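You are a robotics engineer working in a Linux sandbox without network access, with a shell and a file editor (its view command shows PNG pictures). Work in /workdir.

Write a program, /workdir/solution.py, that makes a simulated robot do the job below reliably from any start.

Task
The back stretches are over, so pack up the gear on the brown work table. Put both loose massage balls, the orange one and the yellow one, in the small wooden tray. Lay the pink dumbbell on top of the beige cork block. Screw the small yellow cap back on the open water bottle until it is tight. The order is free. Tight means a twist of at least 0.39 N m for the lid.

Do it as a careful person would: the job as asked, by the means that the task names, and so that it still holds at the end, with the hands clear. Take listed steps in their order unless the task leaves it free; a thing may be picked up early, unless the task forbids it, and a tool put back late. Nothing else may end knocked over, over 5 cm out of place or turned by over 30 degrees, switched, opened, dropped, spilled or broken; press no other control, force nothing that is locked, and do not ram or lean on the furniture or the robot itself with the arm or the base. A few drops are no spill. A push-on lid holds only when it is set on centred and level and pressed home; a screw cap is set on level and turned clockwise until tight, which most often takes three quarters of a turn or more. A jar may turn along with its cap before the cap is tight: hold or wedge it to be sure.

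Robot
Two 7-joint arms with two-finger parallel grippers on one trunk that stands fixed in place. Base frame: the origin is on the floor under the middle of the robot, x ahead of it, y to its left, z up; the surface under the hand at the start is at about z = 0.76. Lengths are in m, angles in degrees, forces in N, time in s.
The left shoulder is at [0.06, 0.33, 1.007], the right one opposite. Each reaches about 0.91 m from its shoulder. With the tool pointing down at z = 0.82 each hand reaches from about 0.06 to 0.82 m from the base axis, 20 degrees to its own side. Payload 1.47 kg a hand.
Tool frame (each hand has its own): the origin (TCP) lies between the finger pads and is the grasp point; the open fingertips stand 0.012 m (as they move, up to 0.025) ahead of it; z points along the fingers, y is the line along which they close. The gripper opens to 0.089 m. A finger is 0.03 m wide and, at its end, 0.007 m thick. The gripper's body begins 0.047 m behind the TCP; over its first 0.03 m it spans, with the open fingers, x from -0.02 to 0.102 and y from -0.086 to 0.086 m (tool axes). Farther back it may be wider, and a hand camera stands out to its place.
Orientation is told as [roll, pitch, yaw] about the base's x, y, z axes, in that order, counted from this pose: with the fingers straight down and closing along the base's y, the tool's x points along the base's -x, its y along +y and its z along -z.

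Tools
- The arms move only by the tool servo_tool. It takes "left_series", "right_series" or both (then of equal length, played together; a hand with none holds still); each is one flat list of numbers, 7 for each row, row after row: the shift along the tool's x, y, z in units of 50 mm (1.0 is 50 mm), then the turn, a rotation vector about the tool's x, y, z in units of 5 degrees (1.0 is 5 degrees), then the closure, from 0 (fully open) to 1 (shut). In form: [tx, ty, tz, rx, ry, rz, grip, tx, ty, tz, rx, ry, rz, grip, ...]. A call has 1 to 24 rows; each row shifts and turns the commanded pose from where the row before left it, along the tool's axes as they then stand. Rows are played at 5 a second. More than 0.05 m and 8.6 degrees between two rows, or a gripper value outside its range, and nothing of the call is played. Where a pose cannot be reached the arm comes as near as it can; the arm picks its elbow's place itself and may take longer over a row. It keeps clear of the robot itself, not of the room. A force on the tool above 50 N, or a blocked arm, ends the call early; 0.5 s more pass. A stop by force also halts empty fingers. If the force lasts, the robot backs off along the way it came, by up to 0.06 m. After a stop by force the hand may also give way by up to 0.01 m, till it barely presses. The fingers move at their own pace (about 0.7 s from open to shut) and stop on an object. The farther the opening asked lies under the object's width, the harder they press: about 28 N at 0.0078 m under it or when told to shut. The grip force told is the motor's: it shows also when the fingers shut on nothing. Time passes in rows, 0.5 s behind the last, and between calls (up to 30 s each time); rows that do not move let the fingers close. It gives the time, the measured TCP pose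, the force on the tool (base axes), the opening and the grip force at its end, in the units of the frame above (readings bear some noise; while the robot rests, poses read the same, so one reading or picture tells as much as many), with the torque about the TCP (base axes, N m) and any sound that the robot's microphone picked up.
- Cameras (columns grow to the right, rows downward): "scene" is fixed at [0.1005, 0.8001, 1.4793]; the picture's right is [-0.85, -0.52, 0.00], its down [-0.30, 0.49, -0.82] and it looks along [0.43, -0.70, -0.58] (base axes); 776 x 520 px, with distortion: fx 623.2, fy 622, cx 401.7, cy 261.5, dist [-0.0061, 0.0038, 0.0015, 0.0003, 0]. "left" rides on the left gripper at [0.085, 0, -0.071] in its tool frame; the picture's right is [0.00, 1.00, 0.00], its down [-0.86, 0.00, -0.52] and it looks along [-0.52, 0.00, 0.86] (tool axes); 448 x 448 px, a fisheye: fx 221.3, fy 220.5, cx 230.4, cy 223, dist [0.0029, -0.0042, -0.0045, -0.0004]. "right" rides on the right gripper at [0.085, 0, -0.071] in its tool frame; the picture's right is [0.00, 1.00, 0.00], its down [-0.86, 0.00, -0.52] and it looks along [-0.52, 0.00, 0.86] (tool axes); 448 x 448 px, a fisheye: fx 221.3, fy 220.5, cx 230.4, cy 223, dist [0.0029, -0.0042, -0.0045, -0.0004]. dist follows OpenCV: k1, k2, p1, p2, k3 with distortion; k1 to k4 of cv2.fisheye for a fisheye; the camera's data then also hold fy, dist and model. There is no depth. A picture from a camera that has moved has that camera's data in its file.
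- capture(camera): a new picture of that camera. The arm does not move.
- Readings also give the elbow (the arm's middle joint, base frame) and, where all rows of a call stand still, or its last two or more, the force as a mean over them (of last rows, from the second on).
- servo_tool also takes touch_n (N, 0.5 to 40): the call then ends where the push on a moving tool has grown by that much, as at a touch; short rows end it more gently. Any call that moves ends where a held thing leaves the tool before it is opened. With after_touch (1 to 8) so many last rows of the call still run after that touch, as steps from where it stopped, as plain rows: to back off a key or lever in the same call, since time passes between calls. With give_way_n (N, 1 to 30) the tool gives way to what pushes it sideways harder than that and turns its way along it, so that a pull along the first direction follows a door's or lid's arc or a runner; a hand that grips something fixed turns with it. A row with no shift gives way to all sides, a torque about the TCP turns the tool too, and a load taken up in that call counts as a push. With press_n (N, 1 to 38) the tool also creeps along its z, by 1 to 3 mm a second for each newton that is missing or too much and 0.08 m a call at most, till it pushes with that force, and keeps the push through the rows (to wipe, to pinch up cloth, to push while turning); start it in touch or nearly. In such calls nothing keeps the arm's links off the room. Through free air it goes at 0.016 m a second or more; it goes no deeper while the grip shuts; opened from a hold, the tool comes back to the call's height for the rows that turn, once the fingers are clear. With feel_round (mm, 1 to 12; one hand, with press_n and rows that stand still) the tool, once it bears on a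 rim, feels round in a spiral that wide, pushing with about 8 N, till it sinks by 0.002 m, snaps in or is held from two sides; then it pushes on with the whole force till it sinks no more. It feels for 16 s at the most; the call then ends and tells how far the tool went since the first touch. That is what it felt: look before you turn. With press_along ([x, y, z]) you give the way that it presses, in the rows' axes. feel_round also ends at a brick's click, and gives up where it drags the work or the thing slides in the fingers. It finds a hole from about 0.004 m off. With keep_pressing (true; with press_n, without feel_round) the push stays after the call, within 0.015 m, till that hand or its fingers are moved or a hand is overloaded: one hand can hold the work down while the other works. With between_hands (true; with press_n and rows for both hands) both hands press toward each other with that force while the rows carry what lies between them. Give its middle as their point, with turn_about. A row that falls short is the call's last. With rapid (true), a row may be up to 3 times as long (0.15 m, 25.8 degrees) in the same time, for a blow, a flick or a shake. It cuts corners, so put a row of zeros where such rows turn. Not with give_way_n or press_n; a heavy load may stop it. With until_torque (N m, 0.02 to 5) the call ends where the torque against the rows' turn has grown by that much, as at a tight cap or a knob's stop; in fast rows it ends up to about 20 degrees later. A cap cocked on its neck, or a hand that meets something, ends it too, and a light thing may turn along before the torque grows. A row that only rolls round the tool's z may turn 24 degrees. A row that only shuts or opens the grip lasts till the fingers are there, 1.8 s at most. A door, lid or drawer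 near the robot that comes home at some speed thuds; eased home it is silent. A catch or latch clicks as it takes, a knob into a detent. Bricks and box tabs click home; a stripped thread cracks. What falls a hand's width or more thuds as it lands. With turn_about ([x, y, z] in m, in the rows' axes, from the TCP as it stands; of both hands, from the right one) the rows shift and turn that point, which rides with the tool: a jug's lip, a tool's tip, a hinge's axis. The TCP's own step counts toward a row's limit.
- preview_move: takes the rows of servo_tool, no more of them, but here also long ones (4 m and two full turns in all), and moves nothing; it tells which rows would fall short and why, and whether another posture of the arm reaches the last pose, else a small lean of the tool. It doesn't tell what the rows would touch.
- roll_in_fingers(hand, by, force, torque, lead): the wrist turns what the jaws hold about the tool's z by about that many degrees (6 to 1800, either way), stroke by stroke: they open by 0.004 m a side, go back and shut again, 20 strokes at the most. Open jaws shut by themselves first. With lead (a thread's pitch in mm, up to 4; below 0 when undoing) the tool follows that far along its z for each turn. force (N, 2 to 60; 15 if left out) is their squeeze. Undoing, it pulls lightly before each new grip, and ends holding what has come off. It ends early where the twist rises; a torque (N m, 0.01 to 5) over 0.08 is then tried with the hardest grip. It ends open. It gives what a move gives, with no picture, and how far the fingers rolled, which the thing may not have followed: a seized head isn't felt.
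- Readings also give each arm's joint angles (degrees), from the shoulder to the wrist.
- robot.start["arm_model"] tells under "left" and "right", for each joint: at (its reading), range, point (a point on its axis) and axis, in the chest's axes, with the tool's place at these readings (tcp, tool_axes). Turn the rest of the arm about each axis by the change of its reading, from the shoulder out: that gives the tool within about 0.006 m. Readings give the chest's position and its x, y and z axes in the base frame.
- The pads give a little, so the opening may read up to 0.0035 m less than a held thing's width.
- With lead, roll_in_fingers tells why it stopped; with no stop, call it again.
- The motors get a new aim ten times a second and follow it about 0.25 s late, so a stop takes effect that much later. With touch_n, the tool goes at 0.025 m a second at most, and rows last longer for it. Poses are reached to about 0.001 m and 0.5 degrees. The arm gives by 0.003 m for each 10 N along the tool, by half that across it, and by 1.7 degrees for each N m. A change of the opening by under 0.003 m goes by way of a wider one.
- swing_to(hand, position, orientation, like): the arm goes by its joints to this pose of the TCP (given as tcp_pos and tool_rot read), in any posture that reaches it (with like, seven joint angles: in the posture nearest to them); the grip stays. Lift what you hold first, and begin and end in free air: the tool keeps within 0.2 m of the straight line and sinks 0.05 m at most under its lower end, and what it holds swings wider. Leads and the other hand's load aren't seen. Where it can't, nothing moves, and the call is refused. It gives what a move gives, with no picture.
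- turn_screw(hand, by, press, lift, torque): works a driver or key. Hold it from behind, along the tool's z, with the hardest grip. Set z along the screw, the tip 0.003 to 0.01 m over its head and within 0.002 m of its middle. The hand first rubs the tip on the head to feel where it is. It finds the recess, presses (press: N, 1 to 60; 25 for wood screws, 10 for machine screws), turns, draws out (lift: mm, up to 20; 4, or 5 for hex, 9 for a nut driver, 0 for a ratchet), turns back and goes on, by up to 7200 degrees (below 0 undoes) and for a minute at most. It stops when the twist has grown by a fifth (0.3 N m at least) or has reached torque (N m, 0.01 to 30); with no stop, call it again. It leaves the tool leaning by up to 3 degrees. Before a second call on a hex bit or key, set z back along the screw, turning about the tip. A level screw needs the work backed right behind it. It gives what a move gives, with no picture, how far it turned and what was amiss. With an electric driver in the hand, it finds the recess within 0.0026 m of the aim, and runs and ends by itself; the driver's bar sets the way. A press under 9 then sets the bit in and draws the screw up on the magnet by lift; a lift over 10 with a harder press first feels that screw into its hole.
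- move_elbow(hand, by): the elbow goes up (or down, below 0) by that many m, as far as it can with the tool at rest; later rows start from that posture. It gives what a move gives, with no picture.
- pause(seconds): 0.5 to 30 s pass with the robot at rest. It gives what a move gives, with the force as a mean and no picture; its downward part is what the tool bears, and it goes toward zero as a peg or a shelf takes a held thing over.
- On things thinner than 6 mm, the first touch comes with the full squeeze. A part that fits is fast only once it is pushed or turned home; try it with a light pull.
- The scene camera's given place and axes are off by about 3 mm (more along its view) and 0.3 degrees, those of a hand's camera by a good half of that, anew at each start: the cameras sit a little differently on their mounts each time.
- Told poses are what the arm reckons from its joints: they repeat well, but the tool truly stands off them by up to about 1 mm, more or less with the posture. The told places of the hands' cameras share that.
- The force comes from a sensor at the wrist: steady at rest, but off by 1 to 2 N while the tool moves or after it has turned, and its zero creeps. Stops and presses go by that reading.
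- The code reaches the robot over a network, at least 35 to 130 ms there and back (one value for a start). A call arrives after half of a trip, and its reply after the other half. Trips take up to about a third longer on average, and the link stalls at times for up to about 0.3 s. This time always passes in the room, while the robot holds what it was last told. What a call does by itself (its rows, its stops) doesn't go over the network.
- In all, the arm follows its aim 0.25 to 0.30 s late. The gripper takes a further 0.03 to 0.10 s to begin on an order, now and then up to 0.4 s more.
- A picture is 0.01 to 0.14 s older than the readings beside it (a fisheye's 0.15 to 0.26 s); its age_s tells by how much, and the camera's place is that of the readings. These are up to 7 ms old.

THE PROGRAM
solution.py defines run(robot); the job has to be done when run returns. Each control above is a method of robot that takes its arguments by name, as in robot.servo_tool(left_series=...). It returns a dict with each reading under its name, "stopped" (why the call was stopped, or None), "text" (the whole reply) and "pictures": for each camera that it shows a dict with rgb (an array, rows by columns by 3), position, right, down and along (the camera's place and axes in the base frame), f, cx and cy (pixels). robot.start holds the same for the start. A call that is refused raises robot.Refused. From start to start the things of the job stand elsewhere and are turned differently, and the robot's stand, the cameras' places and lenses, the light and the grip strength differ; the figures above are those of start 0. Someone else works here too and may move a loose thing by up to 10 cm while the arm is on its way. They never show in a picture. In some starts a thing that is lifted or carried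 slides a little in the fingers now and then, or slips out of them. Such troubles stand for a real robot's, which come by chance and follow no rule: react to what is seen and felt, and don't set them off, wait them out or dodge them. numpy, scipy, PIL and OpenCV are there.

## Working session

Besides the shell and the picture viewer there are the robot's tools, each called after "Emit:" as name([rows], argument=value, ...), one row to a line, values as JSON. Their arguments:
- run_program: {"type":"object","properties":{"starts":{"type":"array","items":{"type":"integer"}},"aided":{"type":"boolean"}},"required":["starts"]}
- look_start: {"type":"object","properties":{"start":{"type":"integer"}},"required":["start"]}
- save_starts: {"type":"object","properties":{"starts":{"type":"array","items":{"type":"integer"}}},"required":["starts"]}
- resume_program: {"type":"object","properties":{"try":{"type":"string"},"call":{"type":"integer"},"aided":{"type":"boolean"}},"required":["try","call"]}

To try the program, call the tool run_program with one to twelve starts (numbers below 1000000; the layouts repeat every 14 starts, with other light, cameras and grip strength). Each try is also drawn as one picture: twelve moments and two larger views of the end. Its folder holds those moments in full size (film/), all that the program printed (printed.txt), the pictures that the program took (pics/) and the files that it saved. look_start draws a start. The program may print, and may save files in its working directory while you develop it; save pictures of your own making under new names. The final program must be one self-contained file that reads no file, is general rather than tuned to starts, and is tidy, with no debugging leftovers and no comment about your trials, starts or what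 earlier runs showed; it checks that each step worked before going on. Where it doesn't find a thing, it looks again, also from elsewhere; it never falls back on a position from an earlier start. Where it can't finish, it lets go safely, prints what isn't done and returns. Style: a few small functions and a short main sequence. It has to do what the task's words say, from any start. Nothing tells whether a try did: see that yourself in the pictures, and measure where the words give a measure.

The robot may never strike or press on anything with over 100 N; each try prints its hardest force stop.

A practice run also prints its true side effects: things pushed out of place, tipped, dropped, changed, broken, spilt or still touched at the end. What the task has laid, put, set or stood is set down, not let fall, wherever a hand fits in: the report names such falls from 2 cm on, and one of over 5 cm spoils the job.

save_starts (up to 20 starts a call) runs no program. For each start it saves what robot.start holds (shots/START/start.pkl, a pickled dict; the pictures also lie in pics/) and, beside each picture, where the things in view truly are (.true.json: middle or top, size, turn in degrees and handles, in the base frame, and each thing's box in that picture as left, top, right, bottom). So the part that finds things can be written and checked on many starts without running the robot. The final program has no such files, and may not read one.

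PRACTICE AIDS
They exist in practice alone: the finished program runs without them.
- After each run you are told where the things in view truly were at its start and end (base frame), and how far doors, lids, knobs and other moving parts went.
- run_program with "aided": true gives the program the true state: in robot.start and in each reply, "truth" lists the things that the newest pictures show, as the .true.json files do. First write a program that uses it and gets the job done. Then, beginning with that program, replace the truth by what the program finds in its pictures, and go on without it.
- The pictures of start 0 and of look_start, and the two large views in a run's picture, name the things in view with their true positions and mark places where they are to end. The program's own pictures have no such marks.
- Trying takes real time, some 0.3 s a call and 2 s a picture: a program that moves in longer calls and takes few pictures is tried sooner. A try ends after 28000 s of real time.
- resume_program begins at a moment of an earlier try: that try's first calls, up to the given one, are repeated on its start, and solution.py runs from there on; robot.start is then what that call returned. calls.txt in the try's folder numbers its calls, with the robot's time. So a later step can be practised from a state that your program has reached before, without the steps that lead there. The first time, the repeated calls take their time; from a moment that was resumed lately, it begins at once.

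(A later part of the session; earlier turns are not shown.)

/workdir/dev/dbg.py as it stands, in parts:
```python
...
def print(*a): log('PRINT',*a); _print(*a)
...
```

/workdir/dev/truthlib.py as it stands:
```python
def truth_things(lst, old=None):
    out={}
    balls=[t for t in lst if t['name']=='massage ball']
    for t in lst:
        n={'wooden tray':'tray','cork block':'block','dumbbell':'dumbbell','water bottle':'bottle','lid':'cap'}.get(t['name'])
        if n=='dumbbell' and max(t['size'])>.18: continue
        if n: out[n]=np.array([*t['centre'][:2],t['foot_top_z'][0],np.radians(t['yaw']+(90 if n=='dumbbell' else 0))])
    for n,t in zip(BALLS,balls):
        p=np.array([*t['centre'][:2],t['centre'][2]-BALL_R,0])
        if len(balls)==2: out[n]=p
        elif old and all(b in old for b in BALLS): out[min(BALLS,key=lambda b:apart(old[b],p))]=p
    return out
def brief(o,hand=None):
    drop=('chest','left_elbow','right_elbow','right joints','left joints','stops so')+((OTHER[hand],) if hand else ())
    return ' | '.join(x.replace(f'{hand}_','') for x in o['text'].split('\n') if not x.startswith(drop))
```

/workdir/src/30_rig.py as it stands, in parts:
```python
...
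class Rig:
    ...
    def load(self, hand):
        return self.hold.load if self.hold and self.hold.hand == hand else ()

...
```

```bash
cd /workdir && cat src/50_actions.py; cat dev/mk.sh dev/dbg.py dev/lg.sh
```

```text
# ---------------------------------------------------------------- picking and placing

def pick_up(rig, name):
    grasp = choose_grasp(rig, name, proper_places) or choose_grasp(rig, name, spare_places)
    if not grasp:
        raise Trouble(f"no hand can get at the {name}")
    hand, grip, expected = grasp.hand, GRIPS[name], rig.things[name]
    rig.grip(hand, grip.opening)
    swing(rig, hand, grasp.outside)
    for back in (HOVER / 2, 0):
        position, axes = follow(grasp.position, grasp.axes, expected, confirm(rig, name, [rig.view(hand)]))
        rig.move(hand, (position + back * way_out(axes), axes), touch_n=TOUCH)
    if abs(rig.grip(hand, 0) - grip.width) > 0.006:
        raise Trouble(f"the {hand} hand missed the {name}")
    rig.hold = hold_of(name, hand, *rig.pose(hand), rig.things.pop(name))


def check_hold(rig):
    if rig.hold and rig.opening(rig.hold.hand) < 0.008:
        name, rig.hold = rig.hold.name, None
        raise Trouble(f"the {name} slipped out of the fingers")


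def route_to(rig, destination):
    """Poses that bring the held thing to LIFT above its destination, or None."""
    goals = rank_goals(rig, rig.hold, destination(rig, rig.hold.hand, rig.hold.name))
    return plan_carry(rig, rig.hold, rig.joints(rig.hold.hand), goals)[1] if goals else None


def set_down(rig, above, axes, floor):
    """Lowers the held thing from LIFT above its place until it bears, and lets go."""
    name, hand = rig.hold.name, rig.hold.hand
    rig.move(hand, (above, axes))
    touched = rig.feel(hand, (above - (LIFT + 0.025) * UP, axes), touch_n=TOUCH + 6 * (name == "dumbbell"))
    check_hold(rig)
    place = rig.held_place()
    if not touched or place[2] > floor + 0.025:
        rig.move(hand, (above, axes))
        raise Trouble(f"the {name} does not come to rest where it should")
    rig.things[name], rig.hold = np.r_[place[:2], floor, place[3]], None
    withdraw(rig, hand, name, *[BELONGS[name]] * (floor > TABLE))


def withdraw(rig, hand, *touched):
    """Frees a hand, has it look whether the things that it touched stay put, and takes it to its resting place."""
    position, axes = rig.pose(hand)
    if rig.closure[hand] == 1:
        rig.grip(hand, WIDE if is_level(axes) else rig.opening(hand) + RELEASE)
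    if rig.clearance(hand, rig.joints(hand), rig.opening(hand))[0] < 0.02:
        rig.feel(hand, (position + HOVER * way_out(axes), axes), pace=0.02)
    views = [rig.view(hand)] if touched else []
    for name in touched:
        confirm(rig, name, views)
    swing(rig, hand, lookout(rig.arms[hand]))


def put_away(rig, route):
    """Takes the held ball or dumbbell to the tray or block, with a last look at that on arriving."""
    hand, support = rig.hold.hand, BELONGS[rig.hold.name]
    expected = rig.things[support]
    rig.move(hand, *route[:-1])
    above, axes = follow(*route[-1], expected, confirm(rig, support, [rig.view(hand)]))
    set_down(rig, above, axes, TABLE + (TRAY_FLOOR if support == "tray" else BLOCK[2]))


def lay_aside(rig):
    """Sets the held thing on a free part of the table, or else down right where it is."""
    position, axes = rig.pose(rig.hold.hand)
    route = route_to(rig, spare_places)
    if route:
        rig.move(rig.hold.hand, *route)
    else:
        rig.move(rig.hold.hand, (position + (TABLE + LIFT - rig.held_place()[2]) * UP, axes), touch_n=TOUCH)
    set_down(rig, *rig.pose(rig.hold.hand), TABLE)


def draw_tray_nearer(rig):
    """If the tray's far end is hardly in reach, hooks its near wall with shut fingers and slides it a little."""
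    expected = rig.things["tray"]
    hand = min(HANDS, key=lambda hand: apart(rig.arms[hand].shoulder, expected))
    arm, walls = rig.arms[hand], np.vstack([np.eye(3)[:2], -np.eye(3)[:2]])
    far_end = max(apart(arm.shoulder, placed([way * BALL_PLAY, 0, 0], expected)) for way in (-1, 1))
    length = min(1.3 * (far_end - EASY_REACH), MOST_DRAWN - rig.tray_drawn)
    if length < 0.01 or balls_in_tray(rig.things):
        return
    wall = walls[np.argmax(walls @ within(arm.shoulder, expected))]
    tip = placed(wall * (np.divide(TRAY, 2) - 0.032) + 0.024 * UP, expected)
    slants = {tilt: aim(arm.bearing(tip), tilt) for tilt in np.radians([30, 36, 42, 48])}
    poses = [(tip - fingertip(0) * axes[:, 2], axes, tilt) for tilt, axes in slants.items()]
    for hook in rank_poses(rig, hand, poses, 0.0, without=["tray"])[:1]:
        rig.grip(hand, 0.002)
        swing(rig, hand, hook.outside)
        place = confirm(rig, "tray", [rig.view(hand)])
        position, axes = follow(hook.position, hook.axes, expected, place)
        pull = length * turn(place[3] * UP) @ wall
        rig.move(hand, (position + 0.02 * UP, axes), (position, axes), touch_n=TOUCH)
        rig.things["tray"], rig.tray_drawn = place + [*pull, 0], rig.tray_drawn + length
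        rig.move(hand, (position + pull, axes), touch_n=3 * TOUCH)
        rig.move(hand, (position + 0.9 * pull + 0.02 * UP, axes))
        withdraw(rig, hand, "tray")


# ---------------------------------------------------------------- the cap

def clasp_bottle(rig, hand, look):
    """Takes hold of the bottle's body so that it cannot turn or tip."""
    clasps, expected = bottle_clasps(rig, hand), rig.things["bottle"]
    if not clasps:
        raise Trouble(f"the {hand} hand cannot get round the bottle")
    rig.grip(hand, WIDE)
    swing(rig, hand, clasps[0].outside)
    place = confirm(rig, "bottle", [rig.view(camera, mask_robot=False) for camera in HANDS]) if look else expected
    rig.move(hand, follow(clasps[0].position, clasps[0].axes, expected, place), pace=0.01)
    rig.grip(hand, 2 * BOTTLE_R + 0.006)
    if abs(rig.grip(hand, 0) - 2 * BOTTLE_R) > 0.01:
        raise Trouble(f"the {hand} hand missed the bottle")


def aim_cap(rig):
    """Brings the held cap close over the neck; gives the TCP position at which it will sit on it.

    Both hands' cameras measure the cap against the neck ring, so that their own errors cancel out."""
    hand, top = rig.hold.hand, rig.view(rig.hold.hand, mask_robot=False)
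    (high, axes), cap = rig.pose(hand), rig.held_place()
    rig.feel(hand, (high + (rig.things["bottle"] - cap)[:3] + (BOTTLE_H + 0.007) * UP, axes), touch_n=TOUCH)
    low, side = rig.pose(hand)[0], rig.view(OTHER[hand], mask_robot=False)
    rig.things["bottle"] = triangulate("bottle", [top, side], {"cap": cap}, rig.things["bottle"])
    top.position = top.position + low - high  # this camera rides with the cap
    cap = triangulate("cap", [top, side], {}, rig.held_place())
    return low + (rig.things["bottle"] - cap)[:3] + CAP_SEATED * UP


def cap_height(rig, holder, expected):
    """How high the cap sits over the bottle's foot, as the hand that holds the bottle sees it."""
    view, bottle = rig.view(holder, mask_robot=False), rig.things["bottle"]
    guess = bottle + [0, 0, expected, 0]
    cap, match = fit("cap", [view], {"bottle": bottle}, guess, view.across(guess[:3]))
    log('HEIGHT', cap[2] - bottle[2])
    return cap[2] - bottle[2] if match * FAMILIAR > SEEN["cap"] else np.inf


def seat_cap(rig):
    """Lowers the held cap onto the neck, and tries a little to each side if it stops on the rim."""
    hand = rig.hold.hand
    above, axes = rig.pose(hand)
    for aside in [np.zeros(3), *band([0.003], [0], ROUND[:-1:4])]:
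        seated = aim_cap(rig) + aside
        rig.feel(hand, (seated + 0.013 * UP, axes), touch_n=TOUCH)
        rig.feel(hand, (seated + 0.01 * UP, axes), (seated - 0.008 * UP, axes), pace=0.003, touch_n=TOUCH)
        check_hold(rig)
        log('SEAT', (rig.pose(hand)[0] - seated) * 1000)
        rig.play(hand, np.zeros((5, 6)), press_n=6)
        if cap_height(rig, OTHER[hand], CAP_SEATED + 0.003) < CAP_SEATED + 0.002:
            return
        rig.move(hand, (above, axes), pace=0.01)
    raise Trouble("the cap does not go over the neck")


def tighten_cap(rig):
    """Lets the seated cap settle, takes it upright and turns it until the twist is reached and it is seen home."""
    hand = rig.hold.hand
    rig.things["cap"], rig.hold = np.r_[rig.held_place()[:2], TABLE + CAP_HOME, 0], None
    rig.grip(hand, 2 * CAP_R + 0.014)
    position = rig.things["cap"][:3] + (fingertip(2 * CAP_R) + 0.005) * UP
    rig.move(hand, (position, aim(heading_of(rig.pose(hand)[1]), 0)))
    for _ in range(3):
        reply = rig.call("roll_in_fingers", hand=hand, by=360, force=20, torque=TWIST, lead=3)
        if "rose to the torque" in reply["text"]:
            break
    else:
        raise Trouble("the cap does not get tight")
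    if cap_height(rig, OTHER[hand], CAP_HOME) > CAP_HOME + 0.002:
        raise Trouble("the cap is stuck before it is home")
    rig.cap_tight = True


def take_cap_off(rig):
    """Undoes a cap that went on badly, to seat it anew."""
    hand = rig.hold.hand
    rig.call("roll_in_fingers", hand=hand, by=-540, force=20, torque=2 * TWIST, lead=-3)
    position, axes = rig.pose(hand)
    if rig.opening(hand) > 2 * CAP_R + 0.004:
        rig.things["cap"], rig.hold = rig.hold.place, None
        raise Trouble("the cap does not come off again")
    rig.move(hand, (position + LIFT * UP, rig.hold.axes), touch_n=2 * TOUCH)


def screw_on_cap(rig, route):
    hand, on_neck = rig.hold.hand, is_capped({"cap": rig.hold.place})
    if not on_neck:
        rig.move(hand, *route)
        confirm(rig, "bottle", [rig.view(hand, mask_robot=False)])
    clasp_bottle(rig, OTHER[hand], look=not on_neck)
    if on_neck:
        take_cap_off(rig)
    seat_cap(rig)
    tighten_cap(rig)
    withdraw(rig, hand)
    withdraw(rig, OTHER[hand])


# ---------------------------------------------------------------- the job

def work_on(rig, name):
    """Brings a thing where it belongs, or else to where it can be taken up better."""
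    for needed in [BELONGS[name]] + [name] * (not rig.hold):
        if needed not in rig.things:
            raise Trouble(f"the {needed} is not to be seen")
    if not rig.hold:
        if name in BALLS:
            draw_tray_nearer(rig)
        pick_up(rig, name)
    route = route_to(rig, proper_places)
    if not route:
        lay_aside(rig)
    elif name == "cap":
        screw_on_cap(rig, route)
    else:
        put_away(rig, route)


def recover(rig, trouble):
    """Notes whether a thing is still held, takes the empty hands out of the way and looks over the table."""
    print(f"Looking again, since {trouble}.")
    rig.call("pause", seconds=1)
    with suppress(Trouble):
        check_hold(rig)
    for hand in sorted(HANDS, key=lambda hand: is_level(rig.pose(hand)[1])):
        if not rig.load(hand):
            with suppress(Trouble):
                withdraw(rig, hand)
    survey(rig)


def see_to(rig, name):
    """Tries a few times to finish one thing, and ends with empty hands."""
    for attempt in range(TRIES + 2):
        try:
            if attempt < TRIES and not is_done(rig, name):
                work_on(rig, name)
            elif rig.hold:
                lay_aside(rig)
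        except Trouble as trouble:
            recover(rig, trouble)


def undone(rig):
    return [name for name in BELONGS if not is_done(rig, name)]


def run(robot):
    rig = Rig(robot)
    survey(rig)
    for _ in range(ROUNDS):
        for name in undone(rig):
            see_to(rig, name)
        survey(rig)
        if not undone(rig):
            print("The gear is packed up.")
            return
    print(f"Not done: {', '.join(undone(rig))}.")
cd /workdir; cat src/*.py dev/truthlib.py dev/dbg.py $1 > solution.py
import pickle,sys,time as _time; _f=open("log.txt","w",buffering=1); _print=print
def log(*a): _f.write(" ".join(map(str,a))+"\n")
def print(*a): log('PRINT',*a); _print(*a)
np.set_printoptions(suppress=True,linewidth=200,precision=4)
_call=Rig.call; TRUTH={}; _R=[]
def call(self,control,**k):
    _R[:]=[self]
    try: o=_call(self,control,**k)
    except Trouble as t: log('REFUSED',control,k,t); raise
    self.n=getattr(self,'n',0)+1
    if control=='capture':
        TRUTH.update(truth_things(o.get('truth',[]),TRUTH))
        pickle.dump({**self.readings,'things':dict(self.things),'loads':{h:self.load(h) for h in HANDS},'T':dict(TRUTH)},open(f'p{self.n:03d}.pkl','wb')); log(self.n,'capture',k['camera'])
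    elif control!='pause':
        hand=k.get('hand') or ('left' if 'left_series' in k else 'right' if 'right_series' in k else None)
        log(self.n,control,hand,{a:b for a,b in k.items() if np.isscalar(b) and a!='hand'},len(k.get(f'{hand}_series',[]))//7,brief(o,hand))
    return o
Rig.call=call
def err(n,p):
    if n not in TRUTH: return ''
    d=p-TRUTH[n]; return f'err {np.round(d[:3]*1000,1)} {np.degrees((d[3]+np.pi/2)%np.pi-np.pi/2)*(n in OBLONG):.1f}'
_find=find
def find(name,*a,**k):
    global _q; _q=1; p,m=_find(name,*a,**k); _q=0; log('  FIND',name,p,round(float(m),2),err(name,p)); return p,m
_fit=fit; _q=0
def fit(name,*a,**k):
    p,m=_fit(name,*a,**k)
    if not _q: log('  FIT',name,p,round(float(m),2),err(name,p))
    return p,m
# usage: lg.sh run from to
awk -v a=${2:-0} -v b=${3:-9999} '$1+0>0{n=$1} n>=a&&n<=b' /workdir/runs/$1/log.txt | grep -v capture | sed 's/ | joint angles: [^|]*//; s/ | finger_force: / F/; s/ | grip_width: / w/; s/ | tcp_pos://; s/ | tool_rot://; s/ | ft_force:/ f/; s/ | wrist_torque:/ t/; s/servo_tool/sv/; s/time: /@/; s/{} //; s/the force on the tool changed by as much as was asked/TOUCH/; s/, /,/g' | sed 's/| mean force: [^]]*\]//; s/; the commanded pose.*//; s/stopped in row/row/' | tr -s ' ' | cut -c1-260
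```

```bash
cd /workdir && grep -n "SEAT\|HEIGHT\|PRINT" runs/015_start11/log.txt; grep -c . runs/015_start11/log.txt; ls runs/015_start11 | head -80 | tr '\n' ' '
```

```text
106:SEAT [ 0.1139 -0.8573 10.4809]
110:HEIGHT 0.2166632699199874
125:SEAT [-0.1392 -0.4529  9.9996]
129:HEIGHT 0.21666390923119883
144:SEAT [ 0.382  -0.2589 10.7138]
148:HEIGHT 0.21772596982498704
163:SEAT [ 0.4407 -0.7359 10.7851]
167:HEIGHT 0.21787865900901493
182:SEAT [ 0.7067 -0.332  10.382 ]
186:HEIGHT 0.21699576014529443
201:SEAT [ 0.5311 -0.3969 10.3495]
205:HEIGHT 0.21584107129602648
220:SEAT [-0.3596 -0.2652 10.8452]
224:HEIGHT 0.2163450627963045
226:PRINT Looking again, since the cap does not go over the neck.
268:SEAT [ 0.5152  0.5206 11.0028]
272:HEIGHT 0.21681653656390332
287:SEAT [ 0.0432  0.2506 11.1436]
291:HEIGHT 0.21703497066546074
306:SEAT [ 0.4098  0.0958 10.681 ]
310:HEIGHT 0.21759598214257636
325:SEAT [ 0.5562 -0.4705 13.3008]
329:HEIGHT 0.21941436881401843
344:SEAT [ 0.5556  0.5781 12.8711]
348:HEIGHT 0.21774990408884054
363:SEAT [-0.1713 -0.0722 12.2979]
367:HEIGHT 0.2171022150239672
382:SEAT [-0.1931  0.0004 11.619 ]
386:HEIGHT 0.21660998418456756
388:PRINT Looking again, since the cap does not go over the neck.
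430:SEAT [-0.2534  0.4836 12.6566]
434:HEIGHT 0.21800884619378658
449:SEAT [ 0.4076  0.1897 12.9803]
453:HEIGHT 0.2183365259690203
468:SEAT [ 0.3191  0.4881 13.7476]
472:HEIGHT 0.21938354884162958
487:SEAT [ 0.8275 -0.2195 13.2178]
491:HEIGHT 0.2187430654656758
506:SEAT [ 0.7602 -0.279  12.6416]
510:HEIGHT 0.2179030626833176
523:PRINT Looking again, since the cap is not to be seen from both hands.
585:PRINT Not done: cap.
585
calls.txt film film.png log.txt p003.pkl p006.pkl p009.pkl p012.pkl p014.pkl p019.pkl p025.pkl p031.pkl p034.pkl p039.pkl p045.pkl p051.pkl p054.pkl p059.pkl p065.pkl p071.pkl p074.pkl p079.pkl p084.pkl p086.pkl p091.pkl p094.pkl p099.pkl p102.pkl p105.pkl p110.pkl p113.pkl p116.pkl p121.pkl p124.pkl p127.pkl p132.pkl p135.pkl p138.pkl p143.pkl p146.pkl p149.pkl p154.pkl p157.pkl p160.pkl p165.pkl p173.pkl p176.pkl p179.pkl p181.pkl p184.pkl p189.pkl p191.pkl p196.pkl p199.pkl p204.pkl p207.pkl p210.pkl p215.pkl p218.pkl p221.pkl p226.pkl p229.pkl p232.pkl p237.pkl p240.pkl p243.pkl p248.pkl p251.pkl p254.pkl p259.pkl p262.pkl p265.pkl p270.pkl p278.pkl p281.pkl p284.pkl p286.pkl p289.pkl p294.pkl p296.pkl 
```

```bash
cd /workdir && cat dev/off.py dev/ov2.py dev/truthlib.py; ls dev
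```

```text
import sys,glob; sys.path.insert(0,'dev')
for f in sorted(glob.glob('src/*.py'))+['dev/truthlib.py']: exec(compile(open(f).read(),f,'exec'))
exec('from mont'+open('dev/vt.py').read().split("if __name__")[0].split('from mont')[1])
class Fake:
    class Refused(Exception): pass
    def __init__(s,st): s.start=st
def rig_of(s):
    rig=Rig(Fake(start_of(s))); rig.things=truth(s)
    for h in HANDS: rig.readings[h+'_joint angles']=np.degrees(lookout(rig.arms[h])[0])
    return rig
def body(o): return [x for h in HANDS if h+'_joint angles' in o for m,r in [ARMS[h].spheres(np.radians([o[h+'_joint angles']]),o[h+'_grip_width'],o.get('loads',{}).get(h,()))] for x in zip(m[0],r)]
# usage: ov2.py run/pNNN:name[:n] ...
exec(open('dev/off.py').read())
ims=[];names=[]
for a in sys.argv[1:]:
    f,n,*r=a.split(':'); n={'o':'orange ball','y':'yellow ball'}.get(n,n)
    v=pview(f'runs/{f}.pkl'); o=v.o
    if r: v=View(v.camera,[])
    th=dict(o['things']); p,m=fit(n,[v],th,o['T'].get(n,th.get(n)))
    ims.append(np.hstack([cv2.resize(v.camera['rgb'],(400,400)),overlay(v,n,th,p)])); names.append(f'{a} {m:.2f}')
mont(ims,3,'dev/m.png',1,names)
def truth_things(lst, old=None):
    out={}
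    balls=[t for t in lst if t['name']=='massage ball']
    for t in lst:
        n={'wooden tray':'tray','cork block':'block','dumbbell':'dumbbell','water bottle':'bottle','lid':'cap'}.get(t['name'])
        if n=='dumbbell' and max(t['size'])>.18: continue
        if n: out[n]=np.array([*t['centre'][:2],t['foot_top_z'][0],np.radians(t['yaw']+(90 if n=='dumbbell' else 0))])
    for n,t in zip(BALLS,balls):
        p=np.array([*t['centre'][:2],t['centre'][2]-BALL_R,0])
        if len(balls)==2: out[n]=p
        elif old and all(b in old for b in BALLS): out[min(BALLS,key=lambda b:apart(old[b],p))]=p
    return out
def brief(o,hand=None):
    drop=('chest','left_elbow','right_elbow','right joints','left joints','stops so')+((OTHER[hand],) if hand else ())
    return ' | '.join(x.replace(f'{hand}_','') for x in o['text'].split('\n') if not x.startswith(drop))
base.py
carve.py
colors.py
dbg.py
exp_cap.py
kin0.py
lg.sh
link1.npy
link2.npy
link3.npy
link4.npy
link5.npy
link6.npy
list.py
m.png
m0.png
m1.png
m2.png
mk.sh
mont.py
null.py
off.py
ov.py
ov2.py
run1.py
run2.py
showcarve.py
t.py
truthlib.py
vt.py
```

```bash
cd /workdir && sh dev/lg.sh 015_start11 78 125; python3 - <<'E'
import pickle,cv2,numpy as np,sys
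sys.path.insert(0,'dev')
ims=[]
for n in (91,94,99,105,110,121):
    o=pickle.load(open(f'runs/015_start11/p{n:03d}.pkl','rb'))
    for k,c in o['pictures'].items():
        im=c['rgb'].copy(); cv2.putText(im,f'{n} {k}',(5,20),0,.6,(255,255,0),2); ims.append(im)
cv2.imwrite('dev/m.png',np.vstack([np.hstack(ims[:3]),np.hstack(ims[3:6])])[...,::-1])
E
```

```text
 FIT bottle [ 0.5909 -0.3449 0.76 0. ] 0.61 err [-0.1 -3.9 0. ] -0.0
80 sv left 2 @136.0 [0.4203,0.4002,1.1601] [-0.2,25.9,168.4] f [-1.1,-1.1,1.4] t [0.14,-0.05,0.09] w0.0887 F0.2
81 swing_to left 0 @138.3 [0.6024,0.0472,1.1095] [26.2,61.0,127.4] f [-1.6,-1.5,1.6] t [0.31,-0.07,0.25] w0.0887 F0.0
82 swing_to left 0 @140.3 [0.5802,-0.2709,0.8826] [174.1,87.9,-87.8] f [-1.8,-2.1,1.9] t [0.28,0.04,0.31] w0.0887 F0.1
 FIT bottle [ 0.5909 -0.3449 0.76 0. ] 0.56 err [-0.1 -3.9 0. ] -0.0
87 sv left 7 @145.2 [0.5912,-0.3395,0.8846] [-172.9,88.0,-74.8] f [-1.6,-1.8,1.4] t [0.19,0.04,0.28] w0.0887 F0.0
88 sv left 2 @146.4 [0.5909,-0.3399,0.8847] [-173.6,88.0,-75.5] f [-1.5,-2.3,1.6] t [0.22,0.04,0.28] w0.0701 F0.0
89 sv left 2 @148.3 [0.5906,-0.3399,0.8848] [-172.7,87.9,-74.7] f [-1.9,-1.5,1.6] t [0.21,0.02,0.27] w0.0601 F27.7
92 sv right {'touch_n': 4} 2 @151.6 [0.5905,-0.3432,1.0058] [0.1,0.3,98.5] f [-0.1,0.0,-0.2] t [-0.02,-0.01,0.0] w0.0313 F27.5
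 FIT bottle [ 0.5911 -0.3456 0.7596 0. ] 0.46 err [ 0.1 -4.6 -0.4] -0.0
 FIT bottle [ 0.5911 -0.3456 0.7596 0. ] 0.45 err [ 0.1 -4.6 -0.4] -0.0
 FIT bottle [ 0.5907 -0.345 0.7609 0. ] 0.66 err [-0.3 -4. 0.9] -0.0
 FIT bottle [ 0.5907 -0.345 0.7609 0. ] 0.65 err [-0.3 -4. 0.9] -0.0
 FIT cap [ 0.5907 -0.3434 0.9808 -1.4225] 0.8 err [ 0.7 -3.4 -0.2] -0.0
 FIT cap [ 0.5907 -0.3435 0.9808 -1.4225] 0.8 err [ 0.7 -3.5 -0.2] -0.0
 FIT cap [ 0.5901 -0.3435 0.9847 -1.4225] 0.83 err [ 0.1 -3.5 3.7] -0.0
 FIT cap [ 0.5901 -0.3435 0.9848 -1.4225] 0.83 err [ 0.1 -3.5 3.8] -0.0
95 sv right {'touch_n': 4} 1 @154.0 [0.5904,-0.3408,1.0009] [0.1,0.3,98.5] f [-0.5,0.1,-0.2] t [-0.02,-0.08,0.0] w0.0313 F28.0
96 sv right {'touch_n': 4} 9 @155.6 [0.5906,-0.3423,0.9979] [0.1,0.3,98.5] f [0.1,-0.2,0.8] t [0.04,0.05,0.0] w0.0313 F27.6| row 5 (right hand): TOUCH
SEAT [ 0.1139 -0.8573 10.4809]
97 sv right {'press_n': 6} 5 @157.3 [0.5913,-0.3425,0.998] [-0.1,0.4,98.5] f [-1.2,-0.2,6.2] t [-0.01,0.13,-0.02] w0.0313 F28.4
 FIT cap [ 0.5917 -0.3459 0.9774 0. ] 0.86 err [-0.3 -6.9 4.4] 0.0
HEIGHT 0.2166632699199874
100 sv right 5 @160.3 [0.5924,-0.3366,1.0346] [0.5,-0.2,98.5] f [0.5,0.0,0.1] t [0.0,0.08,-0.01] w0.0313 F27.8
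103 sv right {'touch_n': 4} 1 @163.5 [0.5907,-0.345,1.0072] [0.5,-0.2,98.4] f [0.1,0.4,0.1] t [-0.06,0.01,0.0] w0.0313 F27.6
 FIT bottle [ 0.5911 -0.3463 0.7607 0. ] 0.46 err [ 0.1 -5.3 0.7] -0.0
 FIT bottle [ 0.5911 -0.3462 0.7607 0. ] 0.46 err [ 0.1 -5.2 0.7] -0.0
 FIT bottle [ 0.591 -0.3462 0.7607 0. ] 0.66 err [-0. -5.2 0.7] -0.0
 FIT bottle [ 0.591 -0.3462 0.7607 0. ] 0.66 err [-0. -5.2 0.7] -0.0
 FIT cap [ 0.5903 -0.345 0.9819 -1.4224] 0.8 err [-0.7 -4. -0.1] -0.0
 FIT cap [ 0.5903 -0.345 0.9819 -1.4224] 0.8 err [-0.7 -4. -0.1] -0.0
 FIT cap [ 0.5908 -0.3449 0.9856 -1.4224] 0.83 err [-0.2 -3.9 3.6] -0.0
 FIT cap [ 0.5908 -0.3449 0.9856 -1.4224] 0.83 err [-0.2 -3.9 3.6] -0.0
106 sv right {'touch_n': 4} 1 @165.9 [0.5942,-0.3421,1.0014] [-0.1,0.3,98.5] f [0.0,-0.3,0.3] t [0.06,0.0,0.0] w0.0313 F28.4
107 sv right {'touch_n': 4} 9 @167.5 [0.5934,-0.3424,0.998] [0.0,0.3,98.5] f [0.0,0.1,0.1] t [-0.04,0.02,0.0] w0.0313 F27.5| row 5 (right hand): TOUCH
SEAT [-0.1392 -0.4529 9.9996]
108 sv right {'press_n': 6} 5 @169.2 [0.5935,-0.3424,0.9979] [-0.2,0.3,98.5] f [-0.7,0.4,5.7] t [-0.05,0.08,-0.01] w0.0313 F27.5
 FIT cap [ 0.5943 -0.3455 0.9774 0. ] 0.86 err [ 0.3 -6.5 4.4] 0.0
HEIGHT 0.21666390923119883
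111 sv right 5 @172.2 [0.5925,-0.3364,1.0341] [0.3,0.3,98.4] f [0.2,-0.1,-0.4] t [0.02,0.03,-0.01] w0.0313 F27.0
114 sv right {'touch_n': 4} 1 @175.3 [0.5904,-0.3448,1.0072] [0.3,0.3,98.4] f [-0.2,0.2,-0.2] t [-0.03,-0.02,0.01] w0.0313 F28.0
 FIT bottle [ 0.5912 -0.3461 0.7608 0. ] 0.48 err [ 0.2 -5.1 0.8] -0.0
 FIT bottle [ 0.5912 -0.3461 0.7608 0. ] 0.48 err [ 0.2 -5.1 0.8] -0.0
 FIT bottle [ 0.5909 -0.3463 0.7607 0. ] 0.67 err [-0.1 -5.3 0.7] -0.0
 FIT bottle [ 0.5909 -0.3463 0.7607 0. ] 0.66 err [-0.1 -5.3 0.7] -0.0
 FIT cap [ 0.5904 -0.3449 0.9822 -1.4242] 0.8 err [ 0.4 -3.9 -0.8] -0.0
 FIT cap [ 0.5904 -0.3449 0.9822 -1.4242] 0.8 err [ 0.4 -3.9 -0.8] -0.0
 FIT cap [ 0.59 -0.3449 0.9862 -1.4242] 0.83 err [-0. -3.9 3.2] -0.0
 FIT cap [ 0.59 -0.3449 0.9862 -1.4242] 0.83 err [-0. -3.9 3.2] -0.0
117 sv right {'touch_n': 4} 1 @177.8 [0.5919,-0.339,0.9999] [0.3,0.3,98.4] f [-0.3,-0.2,-0.1] t [0.03,-0.04,0.0] w0.0313 F27.6
118 sv right {'touch_n': 4} 8 @179.3 [0.5924,-0.339,0.998] [-0.4,0.4,98.4] f [0.3,-0.1,0.5] t [-0.02,0.07,0.01] w0.0313 F28.3| row 4 (right hand): TOUCH
SEAT [ 0.382 -0.2589 10.7138]
119 sv right {'press_n': 6} 5 @181.0 [0.5928,-0.3389,0.9979] [0.0,0.5,98.4] f [-1.0,0.0,5.6] t [-0.03,0.1,0.0] w0.0313 F27.8
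 FIT cap [ 0.5943 -0.3454 0.9784 0. ] 0.84 err [ 1.3 -10.4 5.4] 0.0
HEIGHT 0.21772596982498704
122 sv right 5 @184.0 [0.5919,-0.3368,1.034] [0.1,0.4,98.4] f [-0.1,0.3,-0.3] t [-0.03,-0.01,0.0] w0.0313 F27.8
125 sv right {'touch_n': 4} 1 @187.1 [0.5903,-0.3447,1.0069] [0.1,0.4,98.4] f [-0.1,-0.1,0.2] t [0.0,0.0,0.0] w0.0313 F27.9
```

View /workdir/dev/m.png

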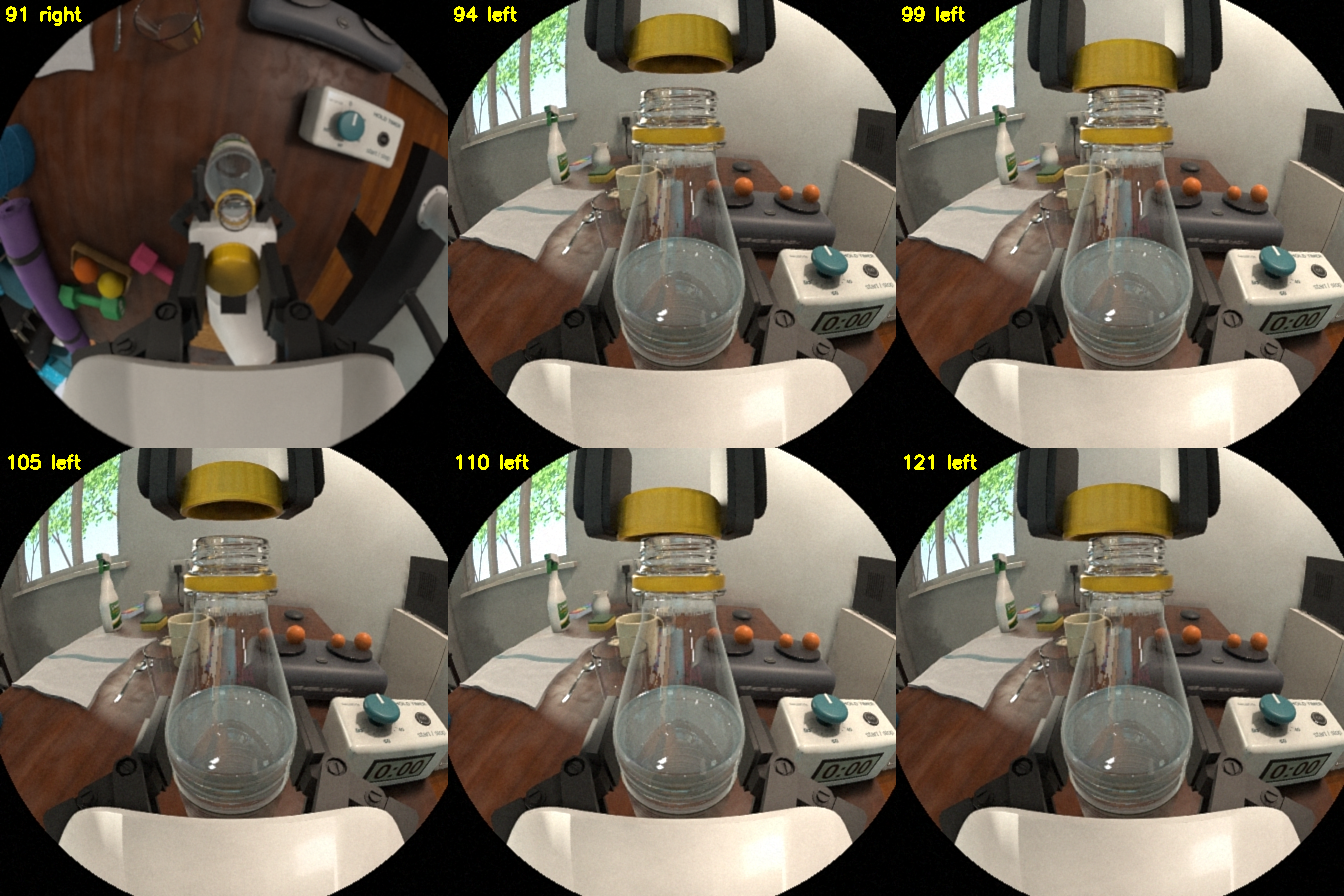

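```bash
cd /workdir && sh dev/lg.sh 015_start1 0 999 | grep -A22 -B12 SEAT | head -60; python3 - <<'E'
import pickle,glob,numpy as np
np.set_printoptions(suppress=True,precision=4)
for r in ('015_start1','015_start11'):
  for f in sorted(glob.glob(f'runs/{r}/p*.pkl')):
    o=pickle.load(open(f,'rb'))
    t={x['name']:x for x in o.get('truth',[])}
    if 'lid' in t and 'water bottle' in t and .96<t['lid']['foot_top_z'][0]<.976:
        print(f,list(o['pictures']),np.subtract(t['lid']['centre'],t['water bottle']['centre'])[:2]*1000,t['lid']['foot_top_z'],t['lid']['size'],t['water bottle']['foot_top_z'],t['water bottle']['size'])
print(t['lid'],t['water bottle'])
E
python3 dev/ov2.py 015_start11/p099:cap:n 015_start11/p099:bottle:n 015_start11/p094:cap:n 015_start11/p091:cap:n 015_start11/p091:bottle:n
```

```text
76 sv left 2 @117.4 [0.4049,-0.0969,0.8849] [-7.0,88.0,91.6] f [-0.9,0.8,2.7] t [0.41,0.0,-0.06] w0.0609 F26.0
79 sv right {'touch_n': 4} 2 @120.5 [0.4055,-0.1008,1.0058] [0.0,0.1,-81.3] f [-0.1,0.1,0.0] t [-0.01,0.01,0.02] w0.0312 F27.1
 FIT bottle [ 0.4057 -0.1021 0.7603 0. ] 0.45 err [-0.3 2.9 0.3] -0.0
 FIT bottle [ 0.4057 -0.1021 0.7603 0. ] 0.45 err [-0.3 2.9 0.3] -0.0
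 FIT bottle [ 0.4087 -0.1012 0.7603 0. ] 0.46 err [2.7 3.8 0.3] -0.0
 FIT bottle [ 0.4089 -0.1012 0.7604 0. ] 0.47 err [2.9 3.8 0.4] -0.0
 FIT cap [ 0.4054 -0.1006 0.9789 1.7226] 0.82 err [-0.6 3.4 -0.1] -0.0
 FIT cap [ 0.4054 -0.1006 0.9789 1.7226] 0.82 err [-0.6 3.4 -0.1] -0.0
 FIT cap [ 0.4112 -0.1005 0.9788 1.7226] 0.78 err [ 5.2 3.5 -0.2] -0.0
 FIT cap [ 0.4117 -0.1004 0.9788 1.7226] 0.78 err [ 5.7 3.6 -0.2] -0.0
82 sv right {'touch_n': 4} 1 @122.5 [0.4045,-0.1032,1.0066] [-0.1,0.1,-81.3] f [0.0,-0.1,0.1] t [0.02,0.0,-0.01] w0.0312 F26.3
83 sv right {'touch_n': 4} 8 @124.2 [0.4046,-0.1013,0.9995] [-0.1,0.1,-81.3] f [-0.1,-0.1,-0.1] t [0.02,-0.02,0.0] w0.0312 F26.8| row 6 (right hand): TOUCH
SEAT [0.3322 0.8795 5.3045]
84 sv right {'press_n': 6} 5 @125.8 [0.4053,-0.1014,0.9931] [0.1,0.0,-81.4] f [-0.3,-2.1,7.3] t [-0.12,0.15,-0.04] w0.0312 F26.7
 FIT cap [ 0.4097 -0.1012 0.9664 0. ] 0.85 err [ 3.7 3.8 -0.6] 0.0
HEIGHT 0.2060263526696996
87 sv right 2 @128.6 [0.4053,-0.1016,0.993] [0.3,0.0,-81.4] f [0.1,0.1,0.0] t [-0.01,0.0,0.01] w0.0465 F0.1
88 sv right 1 @129.4 [0.4041,-0.1008,0.9898] [-0.2,-0.2,-80.9] f [0.2,-0.1,-0.1] t [0.02,0.02,0.01] w0.0465 F0.0
89 roll_in_fingers right {'by': 360,'force': 20,'torque': 0.5,'lead': 3} 0 @156.0 [0.4052,-0.1045,0.9868] [-0.4,0.1,-110.6] f [-0.1,-0.1,-0.1] t [0.0,-0.03,-0.01] w0.0465 F0.1| fingers rolled: 256.0 | strokes: 4 | stopped: the twist at the wrist rose to the to
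 FIT cap [ 0.4106 -0.1011 0.964 0. ] 0.85 err [4.6 3.9 0. ] -0.0
HEIGHT 0.20361943681141392
92 sv right 4 @158.5 [0.4052,-0.1045,1.0572] [-0.4,0.2,-110.6] f [-0.1,-0.2,-0.2] t [0.04,-0.03,0.0] w0.0465 F0.0
93 swing_to right 0 @160.3 [0.4204,-0.4008,1.1605] [-0.2,25.8,-168.6] f [-0.2,0.0,-0.1] t [-0.01,-0.04,-0.01] w0.0465 F0.1
94 sv left 2 @161.7 [0.405,-0.0968,0.8846] [-2.5,87.9,96.1] f [-0.8,0.2,2.5] t [0.42,0.0,-0.05] w0.0885 F0.1
95 sv left 4 @163.1 [0.3943,-0.0269,0.8867] [-2.1,87.9,96.5] f [-0.7,0.1,2.6] t [0.43,0.0,-0.06] w0.0885 F0.0
96 swing_to left 0 @165.3 [0.4126,0.0978,1.02] [56.6,52.6,144.7] f [-0.5,0.1,2.3] t [0.38,-0.15,-0.09] w0.0885 F0.1
97 swing_to left 0 @167.3 [0.4194,0.3998,1.1605] [0.0,25.9,168.7] f [-0.7,-1.4,1.0] t [0.24,-0.06,0.0] w0.0885 F0.1
98 sv left 2 @169.0 [0.4195,0.3995,1.1601] [0.0,25.8,168.5] f [-0.8,-1.5,0.9] t [0.24,-0.08,0.0] w0.0543 F0.1
99 swing_to left 0 @171.7 [0.6471,0.3844,1.0965] [1.6,18.3,173.3] f [-0.7,-1.7,0.9] t [0.29,-0.09,-0.01] w0.0543 F0.0
100 swing_to left 0 @173.5 [0.8007,0.2822,0.8601] [0.0,12.1,175.9] f [-0.6,-1.7,0.7] t [0.28,-0.1,-0.03] w0.0543 F0.0
 FIT dumbbell [ 0.8074 0.2815 0.76 -0.0762] 0.79 err [1.4 4.5 0. ] -0.4
103 sv left {'touch_n': 4} 2 @177.5 [0.8035,0.2813,0.824] [0.0,11.9,175.4] f [0.1,0.1,0.1] t [-0.01,0.01,-0.01] w0.0543 F0.1
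 FIT dumbbell [ 0.8086 0.2807 0.76 -0.0748] 0.83 err [2.6 3.7 0. ] -0.3
106 sv left {'touch_n': 4} 2 @180.6 [0.8071,0.2807,0.7895] [0.0,12.0,175.8] f [0.0,-0.1,0.1] t [0.01,-0.01,0.0] w0.0543 F0.1
107 sv left 2 @182.0 [0.8069,0.2777,0.79] [0.2,12.0,175.7] f [-1.4,-2.8,0.2] t [-0.07,-0.63,-0.05] w0.0285 F26.8
runs/015_start1/p086.pkl ['left'] [0. 0.] [0.967, 0.98] [0.032, 0.032, 0.013] [0.76, 0.973] [0.064, 0.064, 0.213]
runs/015_start1/p091.pkl ['left'] [0. 0.] [0.964, 0.977] [0.032, 0.032, 0.013] [0.76, 0.973] [0.064, 0.064, 0.213]
runs/015_start1/p102.pkl ['left'] [0. 0.] [0.964, 0.977] [0.032, 0.032, 0.013] [0.76, 0.973] [0.064, 0.064, 0.213]
runs/015_start1/p105.pkl ['left'] [0. 0.] [0.964, 0.977] [0.032, 0.032, 0.013] [0.76, 0.973] [0.064, 0.064, 0.213]
runs/015_start1/p110.pkl ['left'] [0. 0.] [0.964, 0.977] [0.032, 0.032, 0.013] [0.76, 0.973] [0.064, 0.064, 0.213]
runs/015_start1/p116.pkl ['left'] [0. 0.] [0.964, 0.977] [0.032, 0.032, 0.013] [0.76, 0.973] [0.064, 0.064, 0.213]
runs/015_start1/p120.pkl ['left'] [0. 0.] [0.964, 0.977] [0.032, 0.032, 0.013] [0.76, 0.973] [0.064, 0.064, 0.213]
runs/015_start1/p123.pkl ['left'] [0. 0.] [0.964, 0.977] [0.032, 0.032, 0.013] [0.76, 0.973] [0.064, 0.064, 0.213]
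runs/015_start1/p126.pkl ['right'] [0. 0.] [0.964, 0.977] [0.032, 0.032, 0.013] [0.76, 0.973] [0.064, 0.064, 0.213]
runs/015_start1/p129.pkl ['right'] [0. 0.] [0.964, 0.977] [0.032, 0.032, 0.013] [0.76, 0.973] [0.064, 0.064, 0.213]
runs/015_start1/p131.pkl ['scene'] [0. 0.] [0.964, 0.977] [0.032, 0.032, 0.013] [0.76, 0.973] [0.064, 0.064, 0.213]
runs/015_start11/p099.pkl ['left'] [1. 2.] [0.973, 0.986] [0.032, 0.032, 0.013] [0.76, 0.973] [0.064, 0.064, 0.213]
runs/015_start11/p110.pkl ['left'] [3. 2.] [0.973, 0.986] [0.032, 0.032, 0.013] [0.76, 0.973] [0.064, 0.064, 0.213]
runs/015_start11/p121.pkl ['left'] [2. 6.] [0.973, 0.986] [0.032, 0.032, 0.013] [0.76, 0.973] [0.064, 0.064, 0.213]
runs/015_start11/p132.pkl ['left'] [-1.  5.] [0.973, 0.986] [0.032, 0.032, 0.013] [0.76, 0.973] [0.064, 0.064, 0.213]
runs/015_start11/p143.pkl ['left'] [-3.  3.] [0.973, 0.986] [0.032, 0.032, 0.013] [0.76, 0.973] [0.064, 0.064, 0.213]
runs/015_start11/p154.pkl ['left'] [-2.  1.] [0.973, 0.986] [0.032, 0.032, 0.013] [0.76, 0.973] [0.064, 0.064, 0.213]
runs/015_start11/p165.pkl ['left'] [1. 2.] [0.973, 0.986] [0.032, 0.032, 0.013] [0.76, 0.973] [0.064, 0.064, 0.213]
runs/015_start11/p204.pkl ['left'] [0. 4.] [0.973, 0.986] [0.032, 0.032, 0.013] [0.76, 0.973] [0.064, 0.064, 0.213]
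runs/015_start11/p215.pkl ['left'] [3. 5.] [0.973, 0.986] [0.032, 0.032, 0.013] [0.76, 0.973] [0.064, 0.064, 0.213]
runs/015_start11/p226.pkl ['left'] [2. 7.] [0.973, 0.986] [0.032, 0.032, 0.013] [0.76, 0.973] [0.064, 0.064, 0.213]
runs/015_start11/p237.pkl ['left'] [-1. 11.] [0.973, 0.986] [0.032, 0.032, 0.013] [0.76, 0.973] [0.064, 0.064, 0.213]
runs/015_start11/p248.pkl ['left'] [-3.  5.] [0.973, 0.987] [0.032, 0.032, 0.013] [0.76, 0.973] [0.064, 0.064, 0.213]
runs/015_start11/p259.pkl ['left'] [-2.  3.] [0.973, 0.987] [0.032, 0.032, 0.013] [0.76, 0.973] [0.064, 0.064, 0.213]
runs/015_start11/p270.pkl ['left'] [1. 2.] [0.973, 0.987] [0.032, 0.032, 0.013] [0.76, 0.973] [0.064, 0.064, 0.213]
runs/015_start11/p309.pkl ['left'] [0. 5.] [0.973, 0.987] [0.032, 0.032, 0.013] [0.76, 0.973] [0.064, 0.064, 0.213]
runs/015_start11/p320.pkl ['left'] [2. 5.] [0.973, 0.987] [0.032, 0.032, 0.013] [0.76, 0.973] [0.064, 0.064, 0.213]
runs/015_start11/p331.pkl ['left'] [1. 9.] [0.973, 0.987] [0.032, 0.032, 0.013] [0.76, 0.973] [0.064, 0.064, 0.213]
runs/015_start11/p342.pkl ['left'] [-1.  7.] [0.973, 0.987] [0.032, 0.032, 0.013] [0.76, 0.973] [0.064, 0.064, 0.213]
runs/015_start11/p353.pkl ['left'] [-3.  4.] [0.973, 0.987] [0.032, 0.032, 0.013] [0.76, 0.973] [0.064, 0.064, 0.213]Traceback (most recent call last):
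  File "<stdin>", line 9, in <module>
KeyError: 'lid'
```

View /workdir/dev/m.png

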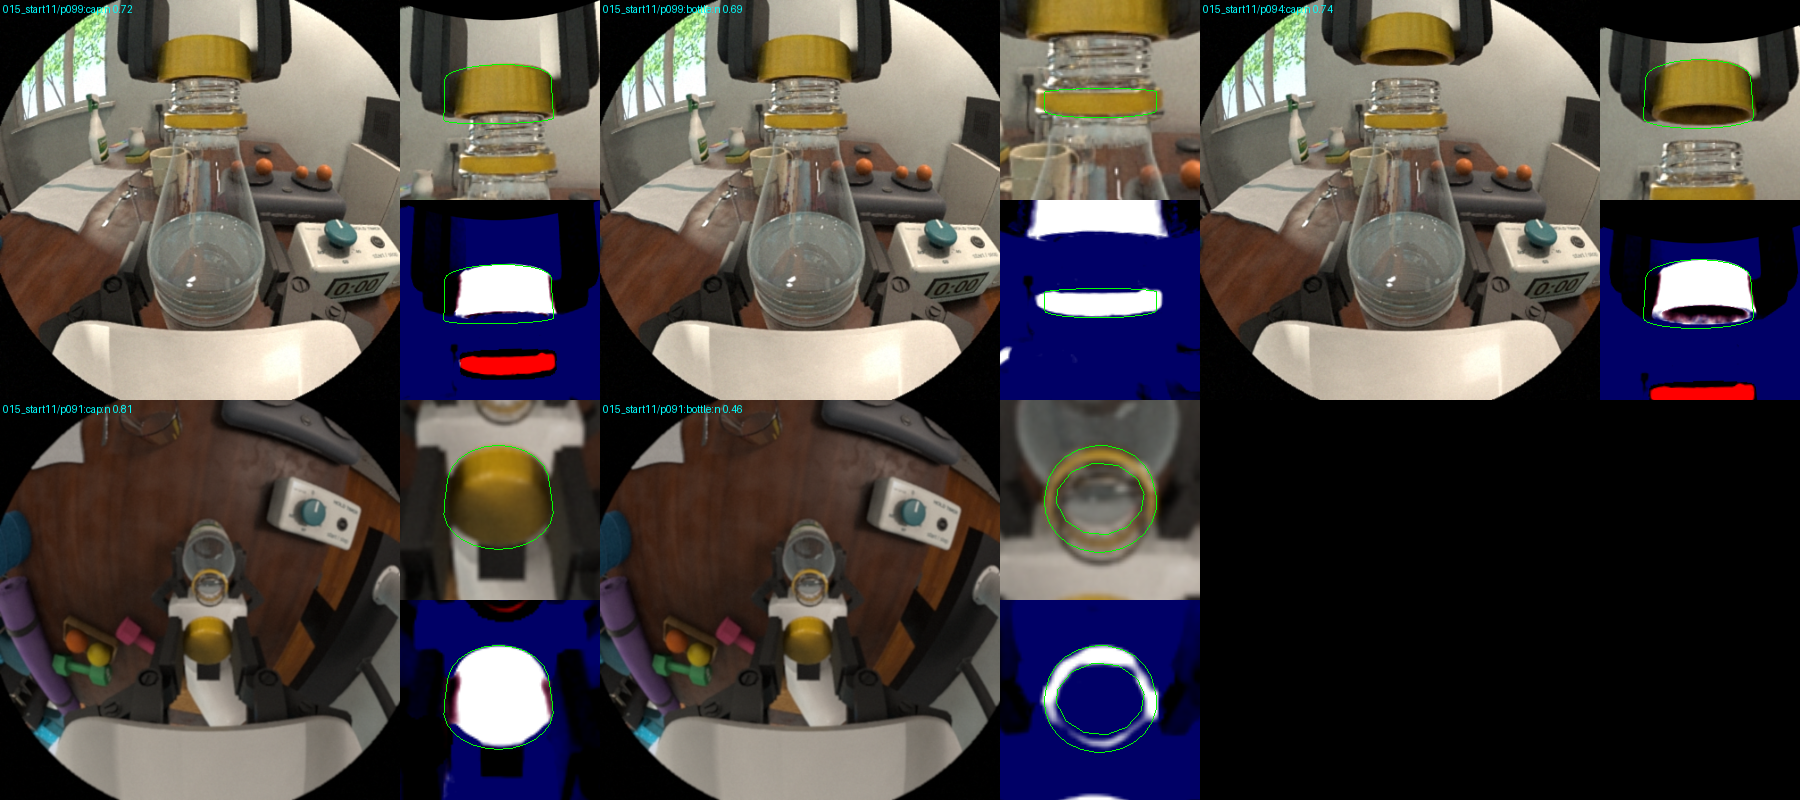

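```bash
cd /workdir && grep -l feel_round runs/*/*.txt | head -30; grep -h -A1 feel_round runs/*/log.txt | cut -c1-700 | sed 's/ | joint angles: [^|]*//' | head -40; grep -n -B12 -A12 feel_round src_v0/*.py | head -70
```

```text
(no output)
```

```bash
cd /workdir && ls runs src_v0; grep -rl "feel_round" . 2>/dev/null | head; cat dev/exp_cap.py | head -80; cat runs/015_start11/calls.txt | sed -n 75,100p
```

```text
runs:
002_start0
003_start14
003_start4
004_start0
005_start0
006_start0
007_start0
008_start0
009_start11
009_start13
009_start16
009_start3
009_start6
009_start9
011_start0
011_start10
011_start17
011_start25
011_start36
011_start5
011_start8
012_start0
012_start1
013_start1
013_start11
014_start1
014_start11
015_start1
015_start11
015_start9

src_v0:
10_head.py
20_vision.py
30_rig.py
./runs/007_start0/solution.py
def plan_hold(rig, hand, top):
    arm,bottle=rig.arms[hand],rig.things['bottle']
    poses=[(bottle[:3]+h*UP-0.005*aim(arm.bearing(bottle)+a*DEG,t*DEG,0)[:,2],aim(arm.bearing(bottle)+a*DEG,t*DEG,0),(a,t,h)) for a in range(-90,91,15) for t in (88,80) for h in (0.1,0.12)]
    P,A,C=map(np.array,zip(*poses)); best=[]
    for sw,wr in product((-0.7,0,0.7),(-2.4,-1.4,0,1.4,2.4)):
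        q,ok=arm.posture(P,A,sw,wr)
        g=rig.clearance(hand,q,WIDE,without=['bottle'],other=top)
        out,g2=trace(rig,hand,q,P-0.075*A[:,:,2],A,4,WIDE,without=['bottle'],other=top)
        c=np.where(ok,crowding(np.minimum(g,g2))+strain(arm,q)+strain(arm,out)+0.05*abs(out-rig.joints(hand)).sum(1)+abs(C[:,0]-25*arm.side)*DEG,np.inf)
        best+=[(c[i],P[i],A[i],q[[i]],out[[i]],C[i],min(g[i],g2[i])) for i in range(len(c)) if np.isfinite(c[i])]
    return sorted(best,key=lambda b:b[0])
def top_body(rig,hand):
    arm,bottle=rig.arms[hand],rig.things['bottle']
    p=bottle[:3]+(BOTTLE_H+0.012)*UP
    q,ok=arm.posture(np.tile(p,(12,1)),np.array([aim(0,0,s*30*DEG) for s in range(12)]))
    m,r=arm.spheres(q,0.042); return (m.reshape(-1,3),np.tile(r,12)),ok.sum()
75 125.9 s servo_tool
76 127.3 s servo_tool
77 132.8 s servo_tool
78 134.0 s pause
79 134.1 s capture
80 136.0 s servo_tool
81 138.3 s swing_to
82 140.3 s swing_to
83 141.5 s pause
84 141.7 s capture
85 142.8 s pause
86 143.0 s capture
87 145.2 s servo_tool
88 146.4 s servo_tool
89 148.3 s servo_tool
90 149.4 s pause
91 149.6 s capture
92 151.6 s servo_tool
93 152.8 s pause
94 152.9 s capture
95 154.0 s servo_tool
96 155.6 s servo_tool
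97 157.3 s servo_tool
98 158.4 s pause
99 158.5 s capture
100 160.3 s servo_tool
```

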